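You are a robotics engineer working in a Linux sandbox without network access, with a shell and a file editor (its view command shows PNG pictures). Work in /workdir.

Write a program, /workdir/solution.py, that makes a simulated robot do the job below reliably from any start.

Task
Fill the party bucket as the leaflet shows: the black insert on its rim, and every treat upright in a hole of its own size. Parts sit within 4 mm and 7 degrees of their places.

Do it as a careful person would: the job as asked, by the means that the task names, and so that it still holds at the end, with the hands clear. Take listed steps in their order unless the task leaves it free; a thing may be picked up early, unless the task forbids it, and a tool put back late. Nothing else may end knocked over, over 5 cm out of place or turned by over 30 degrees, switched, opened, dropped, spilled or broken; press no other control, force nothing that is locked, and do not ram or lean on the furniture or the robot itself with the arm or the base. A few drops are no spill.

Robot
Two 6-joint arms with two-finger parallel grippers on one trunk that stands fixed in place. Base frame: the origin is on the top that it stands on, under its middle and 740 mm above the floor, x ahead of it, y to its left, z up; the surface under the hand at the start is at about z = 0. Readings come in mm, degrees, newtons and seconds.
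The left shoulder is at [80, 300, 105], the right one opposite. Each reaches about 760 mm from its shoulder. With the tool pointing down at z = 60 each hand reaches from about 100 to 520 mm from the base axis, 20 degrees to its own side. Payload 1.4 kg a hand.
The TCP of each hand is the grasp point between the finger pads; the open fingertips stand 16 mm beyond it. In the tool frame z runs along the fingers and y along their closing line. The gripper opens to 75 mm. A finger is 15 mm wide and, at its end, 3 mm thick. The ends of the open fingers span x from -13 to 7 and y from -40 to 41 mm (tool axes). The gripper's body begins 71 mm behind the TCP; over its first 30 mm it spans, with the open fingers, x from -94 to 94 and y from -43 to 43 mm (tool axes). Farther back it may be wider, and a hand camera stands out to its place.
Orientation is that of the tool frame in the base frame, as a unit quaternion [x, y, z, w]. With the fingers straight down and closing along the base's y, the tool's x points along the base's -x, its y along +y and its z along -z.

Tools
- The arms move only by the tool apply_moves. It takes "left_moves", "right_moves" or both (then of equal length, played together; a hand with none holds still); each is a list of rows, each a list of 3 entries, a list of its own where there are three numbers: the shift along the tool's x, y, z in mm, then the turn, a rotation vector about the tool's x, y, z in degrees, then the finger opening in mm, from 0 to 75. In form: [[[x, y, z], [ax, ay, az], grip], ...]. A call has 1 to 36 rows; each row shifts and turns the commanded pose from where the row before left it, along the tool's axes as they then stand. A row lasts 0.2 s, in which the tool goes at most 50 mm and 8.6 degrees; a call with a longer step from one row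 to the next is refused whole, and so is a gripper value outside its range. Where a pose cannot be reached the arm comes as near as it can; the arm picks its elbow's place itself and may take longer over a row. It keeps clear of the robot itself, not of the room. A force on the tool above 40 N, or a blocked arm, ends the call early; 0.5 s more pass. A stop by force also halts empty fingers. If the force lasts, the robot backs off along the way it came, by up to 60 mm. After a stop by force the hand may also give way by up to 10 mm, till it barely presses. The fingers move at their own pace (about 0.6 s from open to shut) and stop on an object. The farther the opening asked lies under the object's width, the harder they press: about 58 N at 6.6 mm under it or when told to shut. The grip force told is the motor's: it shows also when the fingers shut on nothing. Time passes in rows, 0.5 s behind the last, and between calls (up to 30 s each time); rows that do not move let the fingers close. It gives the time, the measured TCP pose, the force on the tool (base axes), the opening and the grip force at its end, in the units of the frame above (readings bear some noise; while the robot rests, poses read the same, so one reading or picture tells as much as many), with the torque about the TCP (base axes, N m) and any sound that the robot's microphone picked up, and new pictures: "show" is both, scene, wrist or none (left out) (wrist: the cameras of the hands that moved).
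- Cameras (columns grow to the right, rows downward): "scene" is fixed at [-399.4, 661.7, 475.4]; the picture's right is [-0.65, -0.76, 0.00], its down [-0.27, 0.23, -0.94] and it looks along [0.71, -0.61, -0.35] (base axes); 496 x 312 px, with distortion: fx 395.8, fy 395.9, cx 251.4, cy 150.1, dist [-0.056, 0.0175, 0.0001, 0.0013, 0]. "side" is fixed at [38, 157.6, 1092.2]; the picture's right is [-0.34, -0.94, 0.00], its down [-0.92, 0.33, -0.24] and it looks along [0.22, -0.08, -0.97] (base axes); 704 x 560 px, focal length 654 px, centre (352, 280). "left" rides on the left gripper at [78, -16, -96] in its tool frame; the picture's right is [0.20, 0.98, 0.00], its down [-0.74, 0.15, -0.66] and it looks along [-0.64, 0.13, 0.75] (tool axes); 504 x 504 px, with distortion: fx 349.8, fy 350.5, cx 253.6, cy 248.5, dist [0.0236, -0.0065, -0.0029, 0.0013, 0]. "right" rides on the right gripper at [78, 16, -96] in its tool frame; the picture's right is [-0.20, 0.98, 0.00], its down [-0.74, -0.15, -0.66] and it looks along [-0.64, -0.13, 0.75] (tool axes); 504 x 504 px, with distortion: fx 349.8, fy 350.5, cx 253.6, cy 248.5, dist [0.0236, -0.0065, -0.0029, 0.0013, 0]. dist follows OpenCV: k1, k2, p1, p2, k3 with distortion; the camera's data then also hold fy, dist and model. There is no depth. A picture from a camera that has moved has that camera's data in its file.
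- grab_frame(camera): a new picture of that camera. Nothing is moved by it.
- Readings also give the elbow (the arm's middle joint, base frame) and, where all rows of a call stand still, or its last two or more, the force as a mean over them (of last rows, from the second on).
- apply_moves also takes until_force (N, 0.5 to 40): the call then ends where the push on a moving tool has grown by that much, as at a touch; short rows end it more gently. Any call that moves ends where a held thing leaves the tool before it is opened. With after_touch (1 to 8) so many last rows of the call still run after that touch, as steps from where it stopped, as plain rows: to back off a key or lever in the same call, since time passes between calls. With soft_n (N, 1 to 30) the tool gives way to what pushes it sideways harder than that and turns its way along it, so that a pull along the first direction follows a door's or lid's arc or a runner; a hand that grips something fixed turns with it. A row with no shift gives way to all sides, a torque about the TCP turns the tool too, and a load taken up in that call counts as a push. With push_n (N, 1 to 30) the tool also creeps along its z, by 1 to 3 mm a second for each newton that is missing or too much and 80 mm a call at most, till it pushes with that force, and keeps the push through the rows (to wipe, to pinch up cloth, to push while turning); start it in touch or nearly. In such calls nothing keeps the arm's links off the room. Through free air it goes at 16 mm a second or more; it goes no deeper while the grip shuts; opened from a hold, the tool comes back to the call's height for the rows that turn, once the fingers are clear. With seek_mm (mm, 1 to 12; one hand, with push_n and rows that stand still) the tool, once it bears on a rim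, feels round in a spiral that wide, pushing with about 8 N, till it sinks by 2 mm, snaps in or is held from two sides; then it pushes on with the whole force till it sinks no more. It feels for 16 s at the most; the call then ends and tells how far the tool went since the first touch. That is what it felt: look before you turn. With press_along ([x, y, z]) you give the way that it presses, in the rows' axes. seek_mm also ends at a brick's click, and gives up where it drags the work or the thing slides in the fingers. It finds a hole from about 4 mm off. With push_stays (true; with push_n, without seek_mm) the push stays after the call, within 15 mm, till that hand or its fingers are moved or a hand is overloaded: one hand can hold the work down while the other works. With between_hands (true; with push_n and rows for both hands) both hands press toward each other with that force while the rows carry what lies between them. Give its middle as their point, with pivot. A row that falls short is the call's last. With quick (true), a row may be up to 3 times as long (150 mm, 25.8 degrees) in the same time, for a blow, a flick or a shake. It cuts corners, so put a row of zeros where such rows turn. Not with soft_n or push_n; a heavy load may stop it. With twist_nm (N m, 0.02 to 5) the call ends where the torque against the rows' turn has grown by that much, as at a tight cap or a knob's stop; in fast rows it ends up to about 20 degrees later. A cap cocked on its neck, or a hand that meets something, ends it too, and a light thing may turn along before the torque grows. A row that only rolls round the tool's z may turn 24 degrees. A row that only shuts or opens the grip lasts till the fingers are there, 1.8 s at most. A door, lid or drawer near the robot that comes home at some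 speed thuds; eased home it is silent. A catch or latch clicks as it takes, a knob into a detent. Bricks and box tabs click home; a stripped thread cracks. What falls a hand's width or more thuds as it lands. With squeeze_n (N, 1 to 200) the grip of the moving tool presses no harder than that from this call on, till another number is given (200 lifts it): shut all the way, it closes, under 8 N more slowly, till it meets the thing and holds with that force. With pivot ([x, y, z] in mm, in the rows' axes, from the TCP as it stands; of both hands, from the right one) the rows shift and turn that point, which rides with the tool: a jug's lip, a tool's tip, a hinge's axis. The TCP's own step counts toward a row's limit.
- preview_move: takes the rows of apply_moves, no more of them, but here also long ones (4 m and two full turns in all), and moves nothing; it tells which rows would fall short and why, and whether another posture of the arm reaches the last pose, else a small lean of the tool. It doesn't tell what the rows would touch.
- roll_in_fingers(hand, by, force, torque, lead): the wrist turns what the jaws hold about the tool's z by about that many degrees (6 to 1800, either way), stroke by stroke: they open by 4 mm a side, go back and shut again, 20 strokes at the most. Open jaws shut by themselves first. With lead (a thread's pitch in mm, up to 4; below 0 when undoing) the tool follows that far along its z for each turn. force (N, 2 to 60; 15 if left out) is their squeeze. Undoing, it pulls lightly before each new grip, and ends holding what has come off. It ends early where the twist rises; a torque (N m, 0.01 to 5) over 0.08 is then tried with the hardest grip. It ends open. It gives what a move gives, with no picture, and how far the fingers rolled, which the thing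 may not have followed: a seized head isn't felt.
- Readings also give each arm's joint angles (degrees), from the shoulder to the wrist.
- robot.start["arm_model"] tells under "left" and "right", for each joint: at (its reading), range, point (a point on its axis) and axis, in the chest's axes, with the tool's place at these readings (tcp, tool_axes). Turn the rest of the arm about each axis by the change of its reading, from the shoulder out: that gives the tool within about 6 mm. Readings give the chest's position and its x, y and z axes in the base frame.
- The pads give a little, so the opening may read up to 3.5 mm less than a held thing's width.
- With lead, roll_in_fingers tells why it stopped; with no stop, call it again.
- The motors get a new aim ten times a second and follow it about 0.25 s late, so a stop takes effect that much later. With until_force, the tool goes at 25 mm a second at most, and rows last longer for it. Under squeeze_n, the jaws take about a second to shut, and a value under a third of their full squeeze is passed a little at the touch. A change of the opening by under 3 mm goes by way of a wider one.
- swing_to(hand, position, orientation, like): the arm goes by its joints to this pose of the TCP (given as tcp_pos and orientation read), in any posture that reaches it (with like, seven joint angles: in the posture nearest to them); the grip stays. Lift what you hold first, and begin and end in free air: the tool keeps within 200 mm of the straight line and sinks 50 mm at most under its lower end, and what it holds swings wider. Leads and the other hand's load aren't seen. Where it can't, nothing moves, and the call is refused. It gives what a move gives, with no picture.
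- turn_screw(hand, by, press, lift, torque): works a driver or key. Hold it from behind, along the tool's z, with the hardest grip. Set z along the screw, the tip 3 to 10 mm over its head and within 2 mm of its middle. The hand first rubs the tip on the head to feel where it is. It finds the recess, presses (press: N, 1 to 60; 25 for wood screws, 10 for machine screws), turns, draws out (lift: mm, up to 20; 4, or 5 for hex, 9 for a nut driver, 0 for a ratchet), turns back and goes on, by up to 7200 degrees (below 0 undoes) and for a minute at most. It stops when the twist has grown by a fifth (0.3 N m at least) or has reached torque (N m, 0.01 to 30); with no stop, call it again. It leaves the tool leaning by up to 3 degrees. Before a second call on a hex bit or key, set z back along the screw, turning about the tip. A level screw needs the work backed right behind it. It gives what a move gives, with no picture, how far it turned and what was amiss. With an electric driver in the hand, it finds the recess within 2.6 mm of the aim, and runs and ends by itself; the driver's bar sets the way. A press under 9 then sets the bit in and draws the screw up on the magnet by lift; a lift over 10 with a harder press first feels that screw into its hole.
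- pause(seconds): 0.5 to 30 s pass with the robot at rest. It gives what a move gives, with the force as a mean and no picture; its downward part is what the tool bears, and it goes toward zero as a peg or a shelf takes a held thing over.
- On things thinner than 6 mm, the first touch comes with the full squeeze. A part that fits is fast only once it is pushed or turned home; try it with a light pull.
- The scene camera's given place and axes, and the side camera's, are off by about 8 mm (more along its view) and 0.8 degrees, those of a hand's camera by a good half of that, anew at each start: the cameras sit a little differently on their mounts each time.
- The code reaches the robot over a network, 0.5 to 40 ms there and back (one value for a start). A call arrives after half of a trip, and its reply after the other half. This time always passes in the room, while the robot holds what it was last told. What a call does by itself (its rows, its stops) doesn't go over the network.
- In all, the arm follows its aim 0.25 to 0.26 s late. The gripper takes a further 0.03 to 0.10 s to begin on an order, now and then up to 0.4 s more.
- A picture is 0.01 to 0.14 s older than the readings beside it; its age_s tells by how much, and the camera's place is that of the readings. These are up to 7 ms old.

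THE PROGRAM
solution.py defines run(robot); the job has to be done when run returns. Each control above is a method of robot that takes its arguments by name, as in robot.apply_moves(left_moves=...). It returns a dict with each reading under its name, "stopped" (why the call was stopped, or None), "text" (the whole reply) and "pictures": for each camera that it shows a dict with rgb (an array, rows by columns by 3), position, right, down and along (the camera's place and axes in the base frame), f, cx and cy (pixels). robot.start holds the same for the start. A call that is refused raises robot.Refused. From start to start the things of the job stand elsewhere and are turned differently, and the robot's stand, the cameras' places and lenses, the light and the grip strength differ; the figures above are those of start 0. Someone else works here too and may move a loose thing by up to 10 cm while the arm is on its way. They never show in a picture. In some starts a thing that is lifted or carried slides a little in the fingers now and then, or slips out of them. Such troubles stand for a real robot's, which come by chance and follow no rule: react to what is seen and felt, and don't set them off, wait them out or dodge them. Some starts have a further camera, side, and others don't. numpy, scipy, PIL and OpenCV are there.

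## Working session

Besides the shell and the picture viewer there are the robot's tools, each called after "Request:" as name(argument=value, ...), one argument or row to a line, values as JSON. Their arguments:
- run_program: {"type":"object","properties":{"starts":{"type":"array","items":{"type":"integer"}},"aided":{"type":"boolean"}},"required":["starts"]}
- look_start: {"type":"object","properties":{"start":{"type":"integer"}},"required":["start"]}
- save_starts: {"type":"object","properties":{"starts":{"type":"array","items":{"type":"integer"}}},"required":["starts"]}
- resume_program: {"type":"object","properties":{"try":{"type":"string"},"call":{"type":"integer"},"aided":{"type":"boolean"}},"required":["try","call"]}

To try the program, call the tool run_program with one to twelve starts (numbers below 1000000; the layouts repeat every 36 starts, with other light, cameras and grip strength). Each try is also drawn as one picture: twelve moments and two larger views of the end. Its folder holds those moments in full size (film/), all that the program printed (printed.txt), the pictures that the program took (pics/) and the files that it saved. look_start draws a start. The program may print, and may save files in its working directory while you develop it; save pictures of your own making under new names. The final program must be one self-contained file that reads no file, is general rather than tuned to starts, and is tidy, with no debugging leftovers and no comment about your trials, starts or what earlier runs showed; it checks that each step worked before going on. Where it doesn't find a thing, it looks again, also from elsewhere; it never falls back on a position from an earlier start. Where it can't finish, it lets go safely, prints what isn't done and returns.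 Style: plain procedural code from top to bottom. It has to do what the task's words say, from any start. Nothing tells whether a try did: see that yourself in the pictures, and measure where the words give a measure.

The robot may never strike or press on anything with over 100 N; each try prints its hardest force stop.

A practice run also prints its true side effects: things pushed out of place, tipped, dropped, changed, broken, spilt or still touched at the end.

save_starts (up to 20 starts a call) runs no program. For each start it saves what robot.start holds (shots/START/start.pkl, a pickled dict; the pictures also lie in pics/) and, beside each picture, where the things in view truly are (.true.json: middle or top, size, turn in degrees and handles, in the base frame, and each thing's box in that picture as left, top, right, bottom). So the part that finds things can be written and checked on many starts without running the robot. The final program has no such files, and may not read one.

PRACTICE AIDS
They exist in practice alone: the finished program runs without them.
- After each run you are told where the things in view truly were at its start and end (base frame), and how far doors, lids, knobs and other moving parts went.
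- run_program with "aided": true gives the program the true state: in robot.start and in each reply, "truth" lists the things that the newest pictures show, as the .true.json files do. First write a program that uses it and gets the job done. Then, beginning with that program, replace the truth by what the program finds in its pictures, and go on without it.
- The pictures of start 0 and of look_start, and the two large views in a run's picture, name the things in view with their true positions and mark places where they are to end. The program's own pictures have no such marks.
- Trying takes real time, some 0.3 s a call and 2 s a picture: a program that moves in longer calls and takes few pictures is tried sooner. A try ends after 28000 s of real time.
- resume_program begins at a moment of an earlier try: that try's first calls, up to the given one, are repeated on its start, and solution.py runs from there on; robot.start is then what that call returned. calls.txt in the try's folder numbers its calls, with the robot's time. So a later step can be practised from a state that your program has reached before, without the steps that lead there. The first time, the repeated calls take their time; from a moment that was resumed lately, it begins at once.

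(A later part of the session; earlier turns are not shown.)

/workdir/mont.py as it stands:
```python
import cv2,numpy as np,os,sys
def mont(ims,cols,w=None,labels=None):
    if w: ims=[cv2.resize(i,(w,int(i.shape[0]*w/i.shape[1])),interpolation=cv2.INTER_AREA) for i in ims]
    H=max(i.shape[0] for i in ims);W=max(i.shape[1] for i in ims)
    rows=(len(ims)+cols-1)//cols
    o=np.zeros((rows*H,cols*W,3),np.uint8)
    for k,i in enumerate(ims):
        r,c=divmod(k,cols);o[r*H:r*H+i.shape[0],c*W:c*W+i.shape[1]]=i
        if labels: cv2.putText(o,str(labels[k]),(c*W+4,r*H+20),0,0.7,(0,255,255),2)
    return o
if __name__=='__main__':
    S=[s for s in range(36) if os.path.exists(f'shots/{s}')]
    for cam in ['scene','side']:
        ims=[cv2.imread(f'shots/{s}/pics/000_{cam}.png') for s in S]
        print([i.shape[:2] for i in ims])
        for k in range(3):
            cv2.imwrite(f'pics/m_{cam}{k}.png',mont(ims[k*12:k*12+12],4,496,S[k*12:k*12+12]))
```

```bash
cd /workdir && ls runs/004_start0 runs/004_start0/pics | head -60; cut -c1-260 runs/004_start0/printed.txt | head -130; cat runs/004_start0/calls.txt | head -8
```

```text
runs/004_start0:
calls.txt
film
film.png
log.pkl
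pics
printed.txt
solution.py

runs/004_start0/pics:
000_left.json
000_left.png
000_right.json
000_right.png
000_scene.json
000_scene.png
000_side.json
000_side.png
004_left.json
004_left.png
005_left.json
005_left.png
007_left.json
007_left.png
008_left.json
008_left.png
009_left.json
009_left.png
010_left.json
010_left.png
011_left.json
011_left.png
013_left.json
013_left.png
014_left.json
014_left.png
015_right.json
015_right.png
016_right.json
016_right.png
018_right.json
018_right.png
019_right.json
019_right.png
021_right.json
021_right.png
024_right.json
024_right.png
026_right.json
026_right.png
028_right.json
028_right.png
031_right.json
031_right.png
/workdir/runs/004_start0 dict_keys(['stopped', 'text', 't', 'left_tcp_pos', 'left_orientation', 'left_wrist_force', 'left_wrist_torque', 'left_finger_gap', 'left_gripper_force', 'left_joint angles', 'left_elbow', 'right_tcp_pos', 'right_orientation', 'right_wr
[{'name': 'party bucket', 'centre': [310.0, 128.0, 72.0], 'size': [174.0, 174.0, 144.0], 'yaw': 179.0, 'tilt': 0, 'foot_top_z': [0.0, 144.0]}, {'name': 'treat insert', 'centre': [261.0, 354.0, 25.0], 'size': [178.0, 178.0, 49.0], 'yaw': -80.0, 'tilt': 0, 'foot
1.5 [397.9, -296.6, 120.3] [0.4, 26.4, 0.0, 73.4, 81.9, 89.8, 0.3]
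2.2 [397.9, -296.6, 120.3] [0.4, 26.4, 0.0, 73.4, 81.9, 89.8, 0.3]
3.0 [397.9, -296.6, 120.3] [0.4, 26.4, 0.0, 73.4, 81.9, 89.8, 0.3]
t: 3.0
left_tcp_pos: [395.9, 296.9, 115.3]
left_orientation: [0.0, 1.0, -0.002, -0.012]
left_wrist_force: [-0.3, -1.0, 0.3]
left_mean force: [0.25, -0.13, 0.18]
left_wrist_torque: [0.03, -0.02, 0.0]
left_finger_gap: 74.8
left_gripper_force: 0.0
left_joint angles: [0.4, 25.5, 0.0, 75.8, 80.1, 89.8, 0.4]
left_elbow: [191.6, 298.6, 345.1]
right_tcp_pos: [397.9, -296.6, 120.3]
right_orientation: [-0.002, 1.0, 0.002, -0.014]
right_wrist_force: [-0.9, -0.6, 0.8]
right_mean force: [0.23, 0.28, 0.05]
right_wrist_torque: [0.02, 0.01, 0.02]
right_finger_gap: 75.0
right_gripper_force: 0.1
right_joint angles: [0.4, 26.4, 0.0, 73.4, 81.9, 89.8, 0.3]
right_elbow: [201.0, -297.4, 345.7]
right joints allow a turn about the tool's z of: [120.0, -120.0]
chest position: [-0.1, -0.1, 104.8]
chest axes: [[1.0, 0.0, 0.0], [0.0, 1.0, 0.0], [0.0, 0.0, 1.0]]
a left t 4.3 want [300. 330. 150.] 10 0 err [ 1.6 -0.8 -2.1] [ 0.11  0.01 -0.24] q [-7.3, 3.4, 0.0, 95.9, 80.7, 90.1, 2.5] F [2.3, -0.1, 2.2] None
b left t 5.2 want [261. 354. 120.] 15 0 err [ 0.6 -0.4 -1. ] [ 0.08  0.24 -0.07] q [-14.7, -4.1, 0.0, 110.0, 74.3, 90.2, 0.2] F [1.7, 0.1, 0.8] None
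c left t 6.2 want [261. 354.  75.] 15 0 err [ 0.4 -0.1  0.4] [ 0.24 -0.08 -0.07] q [-14.8, -3.2, 0.0, 119.1, 64.0, 90.2, 0.0] F [1.0, -1.1, 0.7] None
d left t 7.4 want [261. 354.  75.] 15 20 err [1.2 0.2 0.3] [ 0.05  0.15 -0.17] q [-15.0, -22.5, 0.0, 133.7, 48.9, 90.0, -0.1] F [1.7, 0.3, -0.1] None
e left t 8.3 want [261. 354. 130.] 15 20 err [-1.2 -0.2 -2.1] [0.01 0.15 0.05] q [-15.0, -23.3, 0.0, 122.2, 61.3, 90.0, 0.0] F [-1.7, -1.8, -1.4] None
f left t 9.7 want [280. 300. 230.] -10 20 err [-0.9 -0.4 -1.8] [ 0.21 -0.13  0.14] q [-0.5, -15.2, 0.0, 93.3, 82.0, 86.7, -9.7] F [-0.2, 1.3, -2.0] None
g left t 11.3 want [310. 128. 230.] -35 20 err [-0.3 -0.8 -0.5] [-0.07  0.09 -0.01] q [34.6, 2.7, 0.0, 77.4, 80.1, 89.8, -0.3] F [-1.2, 1.4, -1.9] None
h left t 12.2 want [310. 128. 190.] -35 10 err [ 0.9 -0.8  1.4] [-0.26 -0.5   0.07] q [34.6, 9.1, 0.0, 78.5, 81.9, 90.0, -0.4] F [-0.8, 0.5, -0.8] None
i left t 14.0 want [300. 330. 200.] 0 10 err [ 0.5 -0.5 -0.6] [0.34 0.24 0.03] q [-6.5, -3.5, 0.0, 89.9, 83.8, 89.2, -6.4] F [-1.0, 0.0, -1.4] None
j right t 15.3 want [ 380. -200.  160.] 20 0 err [ 0.4 -8.1 -5.9] [-0.11 -0.02 -1.94] q [16.3, 24.7, 0.0, 67.8, 87.6, 90.1, -1.9] F [0.4, 0.2, -1.2] None
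k right t 16.5 want [ 330. -120.  160.] 35 0 err [ 3.2 -7.5 -5.9] [-0.03  0.11 -1.65] q [32.4, 22.0, 0.0, 71.5, 86.5, 90.0, -1.0] F [2.1, 0.1, 0.7] None
l right t 17.8 want [ 330. -120.  160.] 35 25 err [ 4.4 -6.7 -4.3] [-0.02  0.03 -1.66] q [32.2, -1.8, 0.0, 100.3, 56.5, 89.5, -1.1] F [2.6, 1.1, 2.2] None
m right t 19.0 want [ 355. -205.  130.] 20 25 err [ 0.1 -6.9 -5.4] [-0.17 -0.06 -1.66] q [16.5, -5.6, 0.0, 110.9, 49.7, 89.4, -1.7] F [1.5, 1.3, 1.1] None
grip right t 19.9 want [ 355. -205.  130.] 20 25 err [ 0.  -6.7 -5.6] [-0.04 -0.18 -1.62] q [16.5, -5.8, 0.0, 111.2, 49.4, 89.3, -1.7] F [-0.3, -0.5, 1.3] None
grip50 right t 20.6 want [ 355. -205.  130.] 20 25 err [ 0.  -6.7 -5.7] [-0.04 -0.18 -1.62] q [16.5, -5.8, 0.0, 111.2, 49.4, 89.3, -1.7] F [1.3, 0.7, 0.9] None
50.0
grip right t 21.6 want [ 355. -205.  130.] 20 25 err [ 0.  -6.5 -5.7] [-0.04 -0.18 -1.62] q [16.6, -5.8, 0.0, 111.2, 49.4, 89.3, -1.7] F [-0.3, -0.3, -0.3] None
grip30 right t 22.3 want [ 355. -205.  130.] 20 25 err [ 0.  -6.5 -5.7] [-0.04 -0.18 -1.62] q [16.6, -5.8, 0.0, 111.2, 49.4, 89.3, -1.7] F [-0.1, 0.0, 0.3] None
30.2
grip right t 23.3 want [ 355. -205.  130.] 20 25 err [ 0.1 -6.8 -5.7] [-0.04 -0.18 -1.62] q [16.5, -5.8, 0.0, 111.2, 49.4, 89.3, -1.7] F [-1.6, 1.2, 0.2] None
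grip15 right t 24.0 want [ 355. -205.  130.] 20 25 err [ 0.1 -6.8 -5.7] [-0.04 -0.18 -1.62] q [16.5, -5.8, 0.0, 111.2, 49.4, 89.3, -1.7] F [-1.0, 1.1, 0.7] None
14.7
grip right t 25.1 want [ 355. -205.  130.] 20 25 err [ 0.  -6.5 -5.7] [-0.04 -0.29 -1.51] q [16.6, -5.8, 0.0, 111.2, 49.4, 89.3, -1.7] F [-0.5, -0.4, 0.4] None
grip0 right t 25.9 want [ 355. -205.  130.] 20 25 err [ 0.  -6.5 -5.7] [-0.04 -0.29 -1.51] q [16.6, -5.8, 0.0, 111.2, 49.4, 89.3, -1.7] F [-0.4, 0.8, -0.9] None
0.0
grip right t 27.0 want [ 355. -205.  130.] 20 25 err [ 0.1 -6.9 -5.7] [-0.06 -0.18 -1.51] q [16.5, -5.8, 0.0, 111.2, 49.4, 89.3, -1.9] F [0.2, 1.0, -0.1] None
grip75 right t 27.8 want [ 355. -205.  130.] 20 25 err [ 0.1 -6.9 -5.7] [-0.06 -0.18 -1.51] q [16.5, -5.8, 0.0, 111.2, 49.4, 89.3, -1.9] F [1.0, 1.0, 0.9] None
74.9
t: 27.8
left_tcp_pos: [300.6, 330.0, 199.7]
left_orientation: [0.001, 0.996, 0.003, 0.086]
left_wrist_force: [-0.1, -0.4, -0.8]
left_mean force: [-0.37, -0.37, -0.56]
left_wrist_torque: [0.02, 0.0, 0.03]
left_finger_gap: 74.8
left_gripper_force: 0.0
left_joint angles: [-6.5, -3.5, 0.0, 89.8, 83.8, 89.2, -6.5]
left_elbow: [63.7, 299.8, 370.3]
right_tcp_pos: [355.1, -211.9, 124.3]
right_orientation: [-0.157, 0.963, 0.034, 0.215]
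right_wrist_force: [1.0, 1.0, 0.9]
right_mean force: [0.1, 0.52, -0.06]
right_wrist_torque: [-0.02, -0.02, -0.02]
right_finger_gap: 74.9
right_gripper_force: 0.1
right_joint angles: [16.5, -5.8, 0.0, 111.2, 49.4, 89.3, -1.9]
right_elbow: [57.5, -301.9, 365.0]
right joints allow a turn about the tool's z of: [120.0, -120.0]
chest position: [-0.1, -0.1, 104.8]
chest axes: [[1.0, 0.0, 0.0], [0.0, 1.0, 0.0], [0.0, 0.0, 1.0]]
[{'name': 'party bucket', 'centre': [310.0, 128.0, 72.0], 'size': [174.0, 174.0, 144.0], 'yaw': 179.0, 'tilt': 0, 'foot_top_z': [0.0, 144.0]}, {'name': 'treat insert', 'centre': [351.0, 349.0, 25.0], 'size': [178.0, 178.0, 49.0], 'yaw': -81.0, 'tilt': 0, 'foot
step right t 28.5 want [ 356. -205.  130.] 20 25 err [-0.7 -6.9 -5.9] [-0.17 -0.2  -1.53] q [16.5, -5.7, 0.0, 111.2, 49.4, 89.3, -1.9] F [-0.6, -0.6, -1.3] None
step right t 29.2 want [ 357. -205.  130.] 20 25 err [-0.2 -7.4 -5.3] [-0.06 -0.18 -1.51] q [16.4, -5.5, 0.0, 110.8, 49.4, 89.3, -2.0] F [-0.5, -0.6, -1.2] None
step right t 29.9 want [ 358. -205.  130.] 20 25 err [-0.7 -7.2 -5.5] [-0.06 -0.18 -1.51] q [16.4, -5.4, 0.0, 110.7, 49.4, 89.3, -2.0] F [-0.4, 0.3, -0.7] None
step right t 30.7 want [ 359. -205.  130.] 20 25 err [-1.2 -6.8 -5. ] [-0.06 -0.18 -1.51] q [16.4, -5.3, 0.0, 110.6, 49.5, 89.3, -2.0] F [-1.2, 0.1, -1.7] None
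step right t 31.4 want [ 360. -205.  130.] 20 25 err [-0.7 -7.  -5.3] [-0.06 -0.18 -1.51] q [16.3, -4.9, 0.0, 110.3, 49.4, 89.2, -2.1] F [-1.5, -0.7, 0.2] None
step right t 32.1 want [ 361. -205.  130.] 20 25 err [-0.6 -7.6 -5.8] [-0.17 -0.2  -1.53] q [16.1, -4.6, 0.0, 110.1, 49.4, 89.2, -2.2] F [-1.0, 0.4, 0.1] None
step right t 32.9 want [ 362. -205.  130.] 20 25 err [ 0.2 -7.3 -5.4] [-0.06 -0.18 -1.51] q [16.0, -4.3, 0.0, 109.7, 49.4, 89.2, -2.3] F [-2.1, -0.2, 0.4] None
step right t 33.6 want [ 363. -205.  130.] 20 25 err [-0.7 -7.3 -5.9] [-0.17 -0.2  -1.53] q [16.0, -4.2, 0.0, 109.7, 49.4, 89.2, -2.3] F [-1.4, 0.1, 1.1] None
step right t 34.3 want [ 362. -205.  130.] 20 25 err [ 0.1 -7.2 -5.8] [-0.19 -0.07 -1.55] q [16.1, -4.2, 0.0, 109.7, 49.5, 89.2, -2.3] F [0.7, 0.5, -0.2] None
step right t 35.1 want [ 361. -205.  130.] 20 25 err [ 1.1 -7.2 -5.8] [-0.19 -0.07 -1.55] q [16.1, -4.2, 0.0, 109.7, 49.5, 89.2, -2.3] F [-0.2, 0.1, 0.5] None
step right t 35.8 want [ 360. -205.  130.] 20 25 err [ 1.8 -7.4 -5. ] [-0.15 -0.31 -1.54] q [16.1, -4.4, 0.0, 109.8, 49.5, 89.2, -2.3] F [0.3, 0.1, 0.8] None
step right t 36.5 want [ 359. -205.  130.] 20 25 err [ 2.2 -7.3 -5.5] [-0.17 -0.2  -1.53] q [16.1, -4.4, 0.0, 109.9, 49.5, 89.2, -2.3] F [0.5, 0.1, 0.1] None
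step right t 37.2 want [ 358. -205.  130.] 20 25 err [ 2.3 -7.  -4.6] [-0.08 -0.19 -1.4 ] q [16.2, -4.7, 0.0, 110.0, 49.5, 89.2, -2.2] F [0.7, -0.2, 0.3] None
step right t 38.0 want [ 357. -205.  130.] 20 25 err [ 1.8 -7.3 -4.8] [-0.08 -0.19 -1.4 ] q [16.2, -5.1, 0.0, 110.3, 49.5, 89.2, -2.2] F [1.2, -0.5, 0.1] None
step right t 38.7 want [ 356. -205.  130.] 20 25 err [ 2.6 -7.5 -5. ] [-0.15 -0.31 -1.54] q [16.2, -5.1, 0.0, 110.4, 49.5, 89.2, -2.2] F [0.7, -0.9, 0.3] None
step right t 39.5 want [ 355. -205.  130.] 20 25 err [ 2.5 -7.1 -5.1] [-0.15 -0.31 -1.54] q [16.3, -5.3, 0.0, 110.6, 49.5, 89.2, -2.1] F [0.5, -0.1, 0.1] None
step right t 40.2 want [ 355. -204.  130.] 20 25 err [ 2.5 -8.2 -5.1] [-0.17 -0.2  -1.53] q [16.3, -5.3, 0.0, 110.6, 49.5, 89.2, -2.1] F [0.1, -0.2, -0.2] None
step right t 40.9 want [ 355. -203.  130.] 20 25 err [ 2.1 -8.1 -5.4] [-0.06 -0.18 -1.51] q [16.5, -5.3, 0.0, 110.6, 49.5, 89.2, -1.9] F [-0.3, 0.0, 0.0] None
step right t 41.6 want [ 355. -202.  130.] 20 25 err [ 1.3 -8.1 -5.1] [-0.08 -0.19 -1.4 ] q [16.7, -5.4, 0.0, 110.6, 49.6, 89.3, -1.7] F [0.3, 0.2, 0.0] None
step right t 42.4 want [ 355. -201.  130.] 20 25 err [ 1.1 -8.2 -5. ] [-0.08 -0.19 -1.4 ] q [16.9, -5.3, 0.0, 110.6, 49.6, 89.3, -1.6] F [-0.4, 0.8, 0.0] None
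step right t 43.1 want [ 355. -200.  130.] 20 25 err [ 1. -8. -5.] [-0.08 -0.19 -1.4 ] q [17.2, -5.3, 0.0, 110.6, 49.6, 89.4, -1.4] F [-0.5, 0.0, 0.5] None
step right t 43.9 want [ 355. -199.  130.] 20 25 err [ 1.2 -8.9 -4.1] [-0.08 -0.19 -1.4 ] q [17.2, -5.3, 0.0, 110.5, 49.7, 89.4, -1.4] F [-0.7, -0.7, -0.1] None
step right t 44.6 want [ 355. -198.  130.] 20 25 err [ 0.5 -8.2 -4.4] [-0.08 -0.19 -1.4 ] q [17.5, -5.3, 0.0, 110.5, 49.7, 89.6, -1.1] F [-0.6, -0.6, -0.1] None
step right t 45.3 want [ 355. -197.  130.] 20 25 err [ 0.1 -8.1 -4.4] [-0.08 -0.19 -1.4 ] q [17.8, -5.3, 0.0, 110.5, 49.7, 89.7, -0.8] F [1.2, -0.4, 0.5] None
step right t 46.0 want [ 355. -198.  130.] 20 25 err [ 0.6 -7.9 -4.4] [ 0.03 -0.17 -1.37] q [17.6, -5.3, 0.0, 110.5, 49.7, 89.6, -0.9] F [-1.1, 0.4, -0.3] None
step right t 46.8 want [ 355. -199.  130.] 20 25 err [ 0.7 -7.2 -4.4] [-0.04 -0.29 -1.51] q [17.5, -5.3, 0.0, 110.5, 49.7, 89.6, -1.0] F [-0.8, 0.0, -0.5] None
step right t 47.5 want [ 355. -200.  130.] 20 25 err [ 1.1 -7.  -4.5] [-0.04 -0.29 -1.51] q [17.4, -5.3, 0.0, 110.5, 49.7, 89.6, -1.1] F [0.7, 0.9, 0.5] None
step right t 48.2 want [ 355. -201.  130.] 20 25 err [ 0.9 -6.6 -4.6] [-0.15 -0.31 -1.54] q [17.3, -5.3, 0.0, 110.6, 49.6, 89.6, -1.2] F [-0.5, -0.6, 0.7] None
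step right t 49.0 want [ 355. -202.  130.] 20 25 err [ 1.1 -7.1 -4.8] [-0.15 -0.31 -1.54] q [17.0, -5.4, 0.0, 110.6, 49.6, 89.5, -1.4] F [0.2, 1.4, 1.5] None
step right t 49.7 want [ 355. -203.  130.] 20 25 err [ 1.1 -6.1 -4.8] [-0.15 -0.31 -1.54] q [17.0, -5.4, 0.0, 110.6, 49.6, 89.5, -1.4] F [0.5, -0.2, 0.6] None
step right t 50.4 want [ 355. -204.  130.] 20 25 err [ 1.6 -6.8 -4.9] [-0.15 -0.31 -1.54] q [16.7, -5.4, 0.0, 110.6, 49.6, 89.4, -1.7] F [0.2, 1.0, -0.8] None
step right t 51.2 want [ 355. -205.  130.] 20 25 err [ 1.  -6.1 -4.9] [-0.15 -0.31 -1.54] q [16.6, -5.5, 0.0, 110.8, 49.6, 89.4, -1.8] F [0.7, 0.9, 0.2] None
step right t 51.9 want [ 355. -205.  131.] 20 25 err [ 1.1 -6.1 -5.9] [-0.15 -0.31 -1.54] q [16.6, -5.5, 0.0, 110.8, 49.6, 89.4, -1.8] F [0.8, 0.8, 1.4] None
step right t 52.6 want [ 355. -205.  132.] 20 25 err [-0.1 -6.7 -6.9] [-0.21  0.04 -1.54] q [16.6, -5.5, 0.0, 110.7, 49.9, 89.4, -1.8] F [-0.1, 0.8, -1.0] None
step right t 53.4 want [ 355. -205.  133.] 20 25 err [ 0.4 -7.  -6.9] [-0.21  0.04 -1.54] q [16.5, -5.5, 0.0, 110.5, 50.1, 89.4, -1.9] F [0.3, 0.2, -1.0] None
step right t 54.1 want [ 355. -205.  134.] 20 25 err [ 0.4 -7.  -7.9] [-0.21  0.04 -1.54] q [16.5, -5.5, 0.0, 110.5, 50.1, 89.4, -1.9] F [0.0, 0.8, 0.4] None
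step right t 54.8 want [ 355. -205.  135.] 20 25 err [ 0.1 -6.6 -7.4] [-0.21  0.04 -1.54] q [16.6, -5.5, 0.0, 110.1, 50.5, 89.4, -1.8] F [-0.3, 0.3, -0.3] None
step right t 55.5 want [ 355. -205.  136.] 20 25 err [ 1.3 -6.7 -6.5] [-0.06 -0.18 -1.51] q [16.5, -5.5, 0.0, 109.7, 50.7, 89.4, -1.9] F [-0.7, -0.1, -0.2] None
step right t 56.3 want [ 355. -205.  137.] 20 25 err [ 0.2 -7.2 -7.3] [-0.32  0.02 -1.57] q [16.5, -5.6, 0.0, 109.7, 50.9, 89.4, -1.9] F [-0.3, 1.0, -0.6] None
step right t 57.0 want [ 355. -205.  138.] 20 25 err [ 0.1 -7.3 -7.4] [-0.21  0.04 -1.54] q [16.5, -5.6, 0.0, 109.5, 51.2, 89.3, -1.9] F [-2.1, -0.2, -2.1] None
step right t 57.7 want [ 355. -205.  137.] 20 25 err [ 0.1 -7.2 -5.8] [-0.3  -0.09 -1.57] q [16.5, -5.6, 0.0, 109.4, 51.3, 89.4, -1.9] F [0.2, 0.9, 0.3] None
step right t 58.5 want [ 355. -205.  136.] 20 25 err [ 0.3 -7.1 -5.1] [-0.3  -0.09 -1.57] q [16.5, -5.6, 0.0, 109.4, 51.1, 89.4, -1.9] F [0.3, 0.2, -0.4] None
step right t 59.2 want [ 355. -205.  135.] 20 25 err [ 0.7 -7.  -4.9] [-0.17 -0.2  -1.53] q [16.5, -5.6, 0.0, 109.7, 50.8, 89.4, -1.9] F [0.2, 0.1, 1.6] None
step right t 59.9 want [ 355. -205.  134.] 20 25 err [ 0.2 -7.5 -5.2] [-0.3  -0.09 -1.57] q [16.4, -5.7, 0.0, 110.1, 50.6, 89.3, -2.0] F [0.5, 0.6, 1.2] None
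step right t 60.7 want [ 355. -205.  133.] 20 25 err [ 0.4 -7.1 -4.1] [-0.19 -0.21 -1.42] q [16.5, -5.7, 0.0, 110.1, 50.5, 89.3, -2.0] F [2.0, 0.2, 1.3] None
step right t 61.4 want [ 355. -205.  132.] 20 25 err [ 0.5 -7.4 -4.6] [-0.17 -0.2  -1.53] q [16.4, -5.7, 0.0, 110.3, 50.3, 89.3, -2.0] F [0.9, 0.1, 0.6] None
step right t 62.1 want [ 355. -205.  131.] 20 25 err [ 1.2 -7.2 -3.3] [-0.17 -0.32 -1.42] q [16.5, -5.7, 0.0, 110.3, 50.1, 89.3, -2.0] F [-1.3, -0.9, 0.4] None
step right t 62.9 want [ 355. -205.  130.] 20 25 err [ 0.9 -7.3 -3.4] [-0.15 -0.31 -1.54] q [16.4, -5.7, 0.0, 110.5, 49.9, 89.3, -2.0] F [-0.8, -0.2, 0.1] None
1 1.5 s apply_moves
2 2.2 s apply_moves
3 3.0 s apply_moves
4 4.3 s apply_moves
5 5.2 s apply_moves
6 6.2 s apply_moves
7 7.4 s apply_moves
8 8.3 s apply_moves
```

View /workdir/runs/004_start0/film.png

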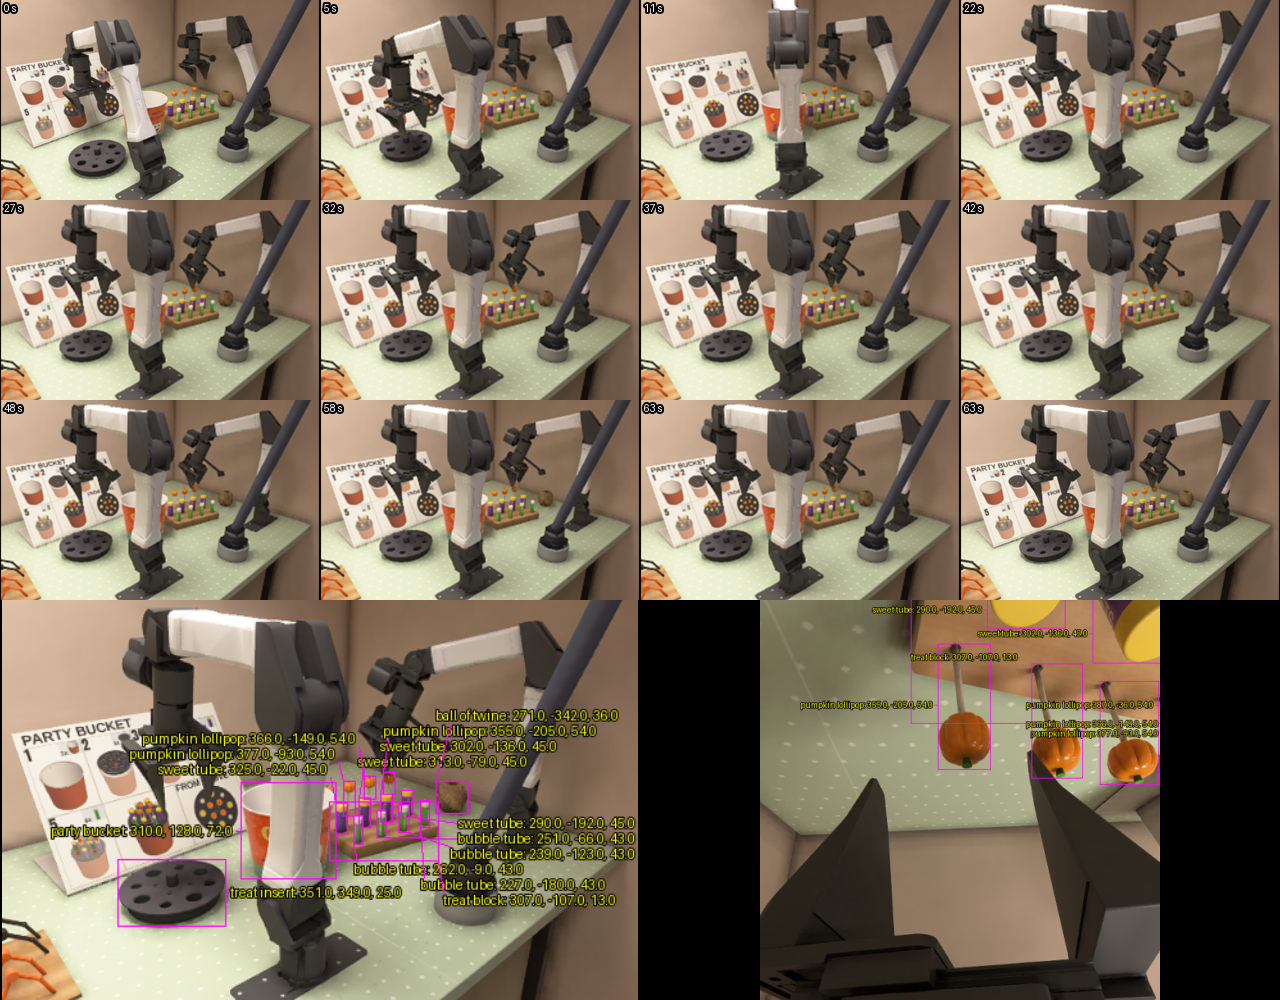

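```bash
cd /workdir && python3 - <<'E'
import pickle,cv2,sys
sys.path.insert(0,'.')
from mont import mont
L=pickle.load(open('runs/004_start0/log.pkl','rb'))
for e in L:
    if e['tag']=='j': print(e['r']['text']); print(e['r'].keys())
ims=[(e['tag'],cv2.cvtColor(e['r']['pictures'][e['side']]['rgb'],cv2.COLOR_RGB2BGR)) for e in L if e['r'].get('pictures')]
cv2.imwrite('pics/a.png',mont([i for t,i in ims[:9]],3,None,[t for t,i in ims[:9]]))
cv2.imwrite('pics/b.png',mont([i for t,i in ims[9:]],3,None,[t for t,i in ims[9:]]))
E
```

```text
t: 15.3
left_tcp_pos: [300.4, 329.9, 199.4]
left_orientation: [0.001, 0.996, 0.003, 0.085]
left_wrist_force: [-0.5, -0.3, -0.5]
left_wrist_torque: [0.02, 0.02, 0.04]
left_finger_gap: 74.8
left_gripper_force: 0.0
left_joint angles: [-6.5, -3.5, 0.0, 89.9, 83.8, 89.2, -6.5]
left_elbow: [63.7, 299.8, 370.3]
right_tcp_pos: [380.4, -208.1, 154.1]
right_orientation: [-0.157, 0.988, -0.001, 0.0]
right_wrist_force: [0.4, 0.2, -1.2]
right_wrist_torque: [0.02, 0.04, 0.0]
right_finger_gap: 75.0
right_gripper_force: 0.1
right_joint angles: [16.3, 24.7, 0.0, 67.8, 87.6, 90.1, -1.9]
right_elbow: [186.7, -261.8, 347.3]
right hand out of reach, approached as far as the arm can: row 4 (row 4: joint 4 at its end (1 is at the shoulder); short by 10.0 mm and 2.0 degrees)
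right joints allow a turn about the tool's z of: [120.0, -120.0]
chest position: [-0.1, -0.1, 104.8]
chest axes: [[1.0, 0.0, 0.0], [0.0, 1.0, 0.0], [0.0, 0.0, 1.0]]
dict_keys(['stopped', 'text', 't', 'left_tcp_pos', 'left_orientation', 'left_wrist_force', 'left_wrist_torque', 'left_finger_gap', 'left_gripper_force', 'left_joint angles', 'left_elbow', 'right_tcp_pos', 'right_orientation', 'right_wrist_force', 'right_wrist_torque', 'right_finger_gap', 'right_gripper_force', 'right_joint angles', 'right_elbow', 'right hand out of reach, approached as far as the arm can', "right joints allow a turn about the tool's z of", 'chest position', 'chest axes', 'truth', 'pictures'])
```

View /workdir/pics/a.png

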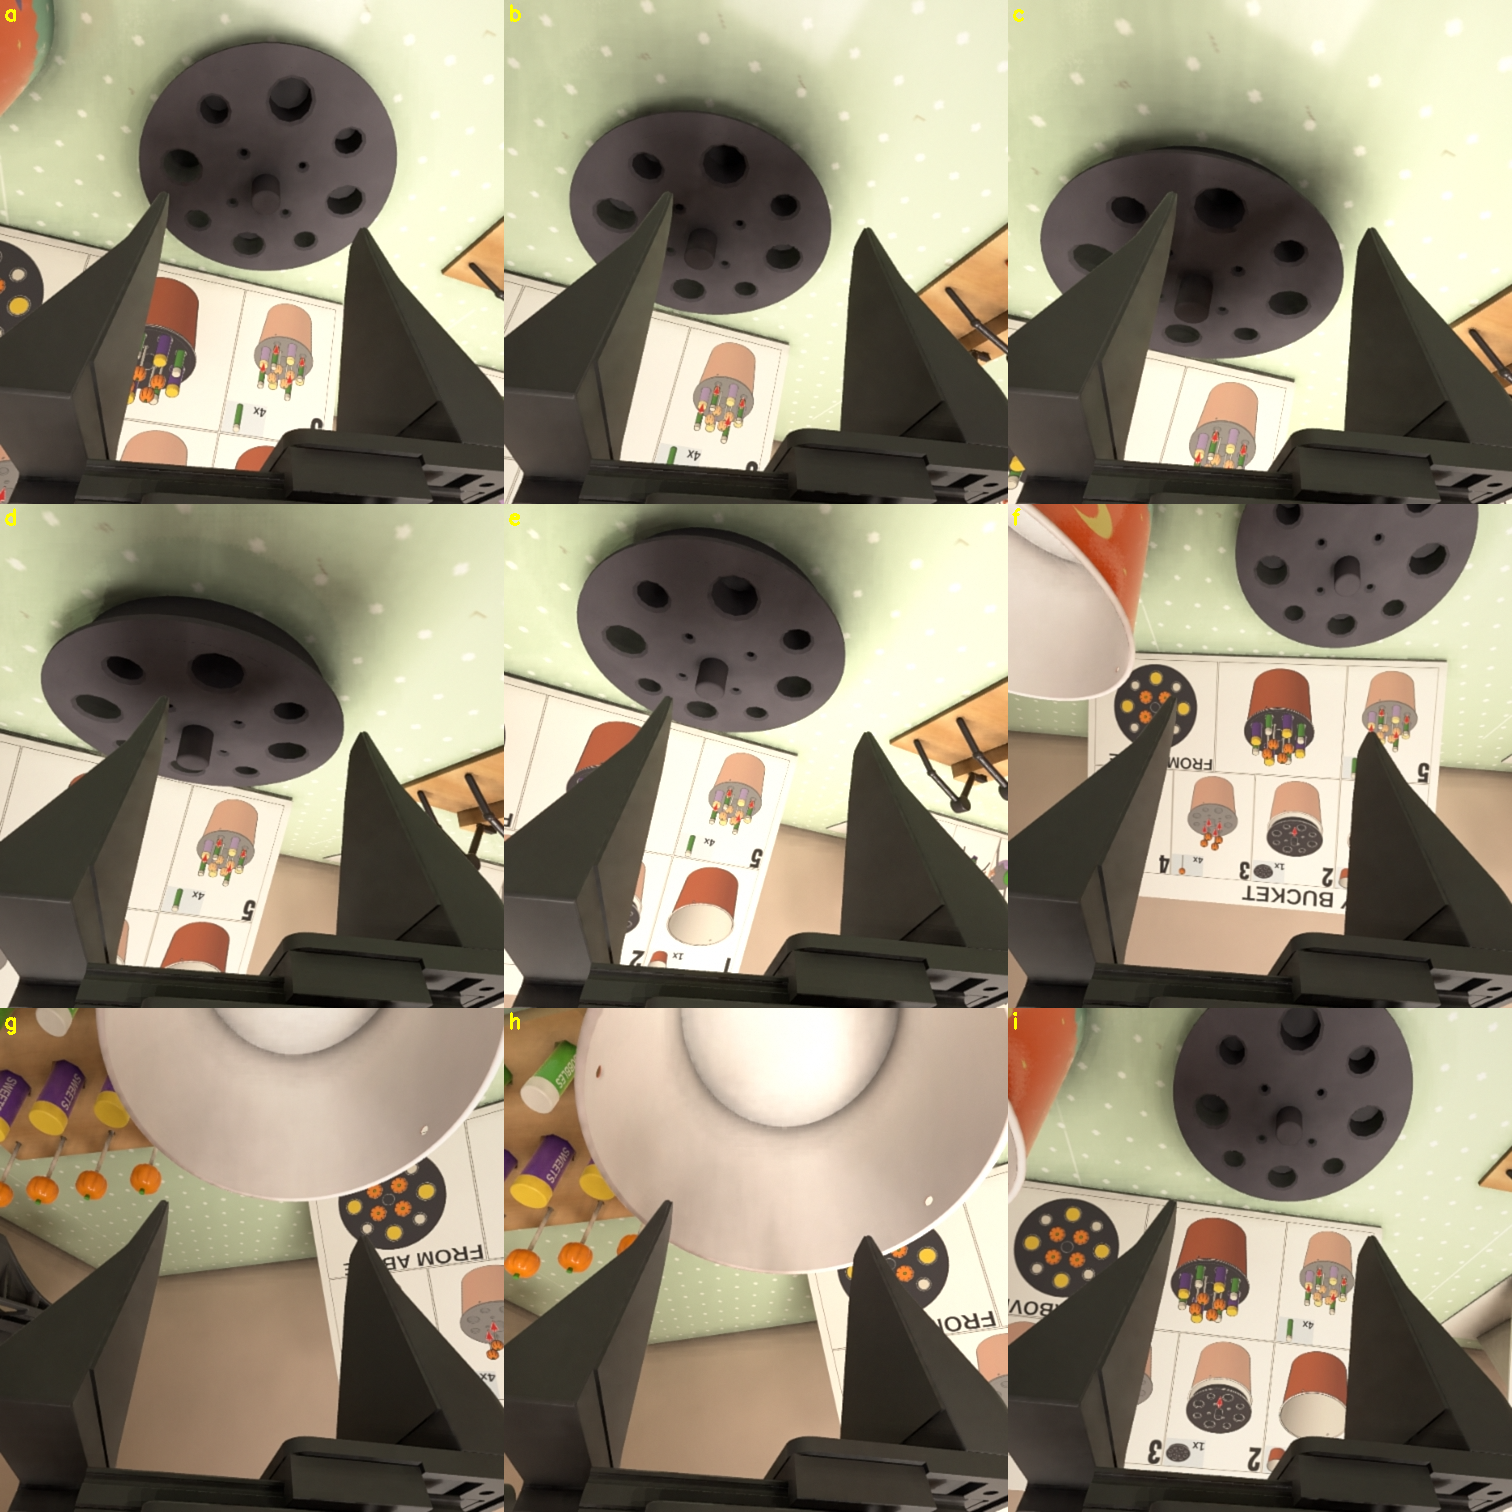

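View /workdir/pics/b.png

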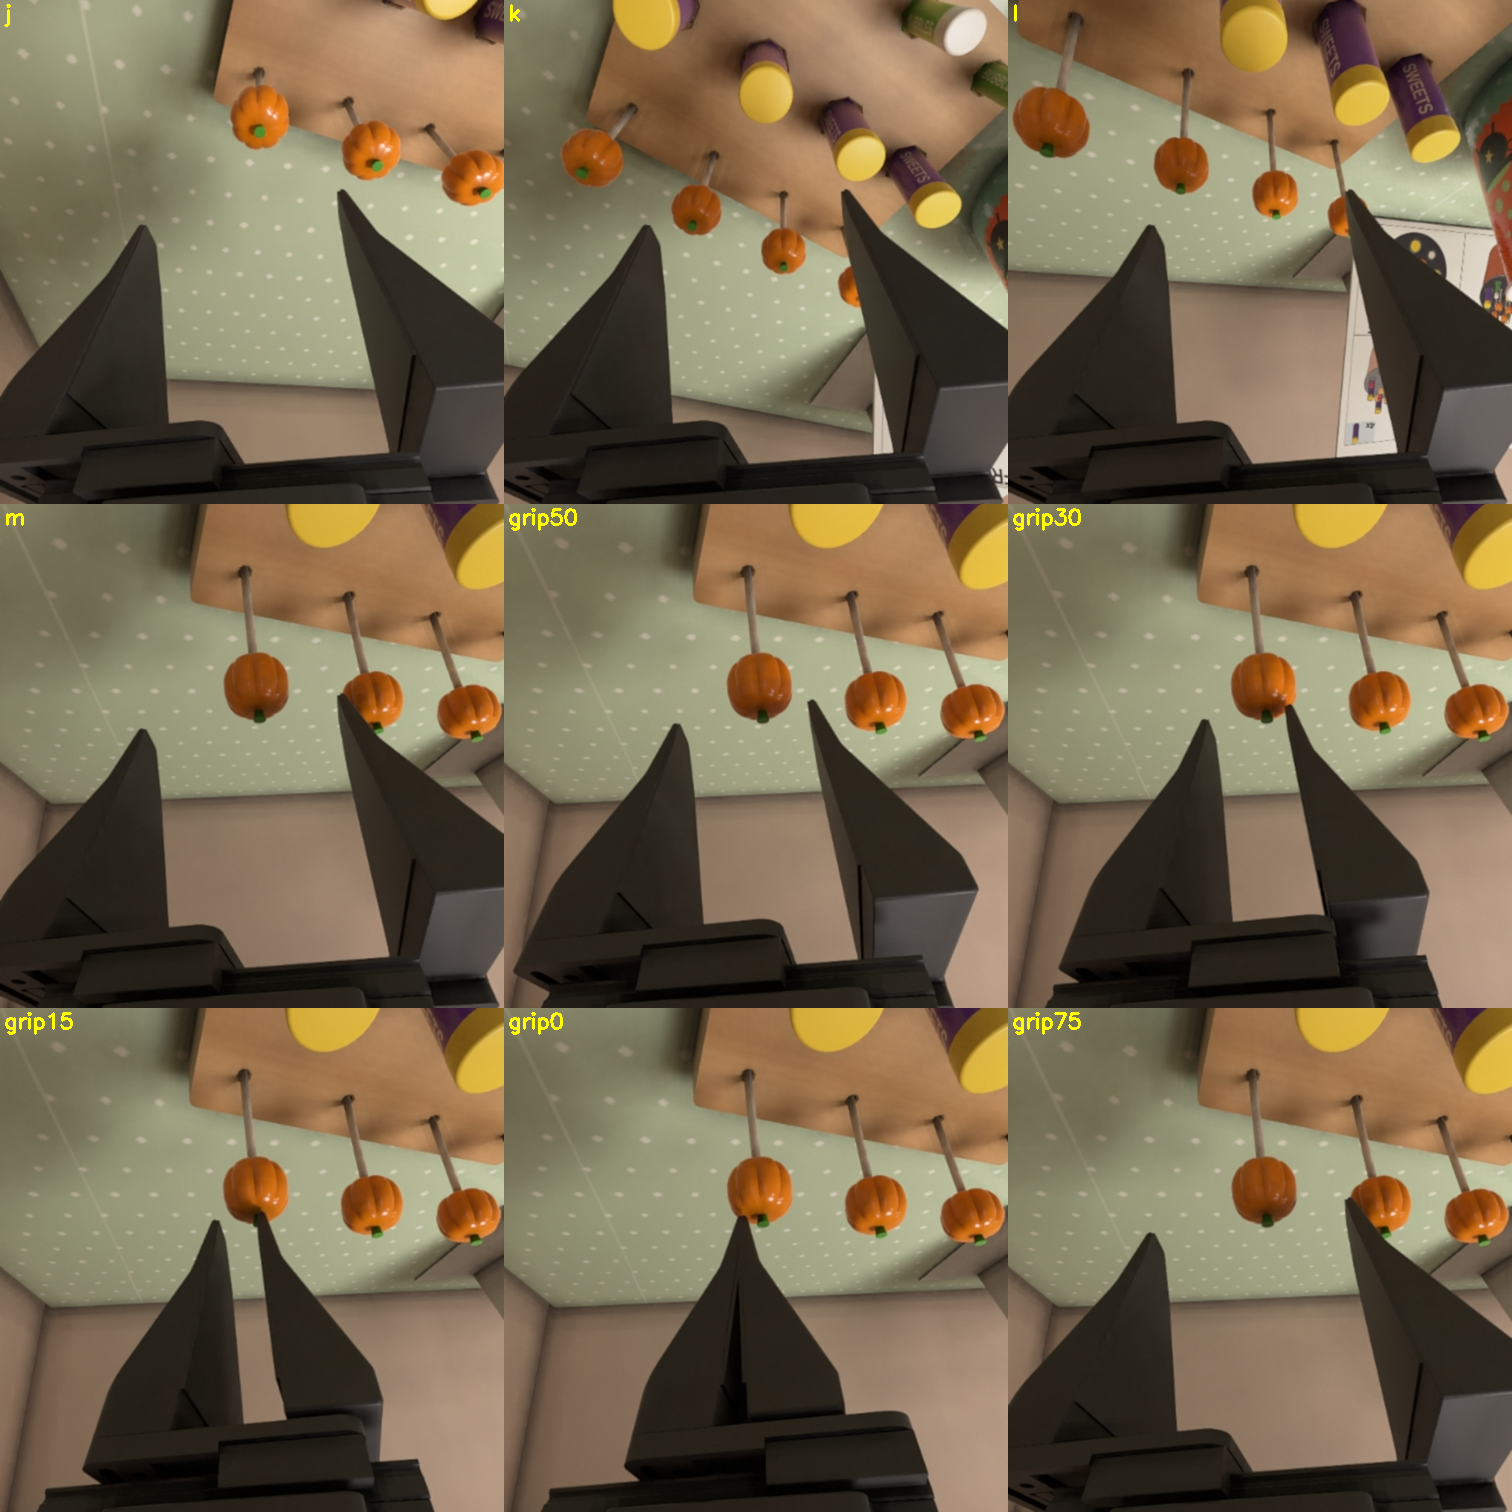

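```bash
cd /workdir && python3 - <<'E'
import pickle,cv2,sys,numpy as np
L=pickle.load(open('runs/004_start0/log.pkl','rb'))
D={e['tag']:e for e in L if e['r'].get('pictures')}
def z(t,x0,y0,x1,y1,k):
    im=cv2.cvtColor(D[t]['r']['pictures'][D[t]['side']]['rgb'],cv2.COLOR_RGB2BGR)[y0:y1,x0:x1]
    im=(255*(np.clip(im/140.,0,1))**0.7).astype(np.uint8)
    return cv2.resize(im,None,fx=k,fy=k,interpolation=cv2.INTER_CUBIC)
a=z('a',110,30,430,280,4); b=z('d',30,80,350,290,4)
cv2.imwrite('pics/z.png',np.vstack([a,b]))
E
```

```text
(no output)
```

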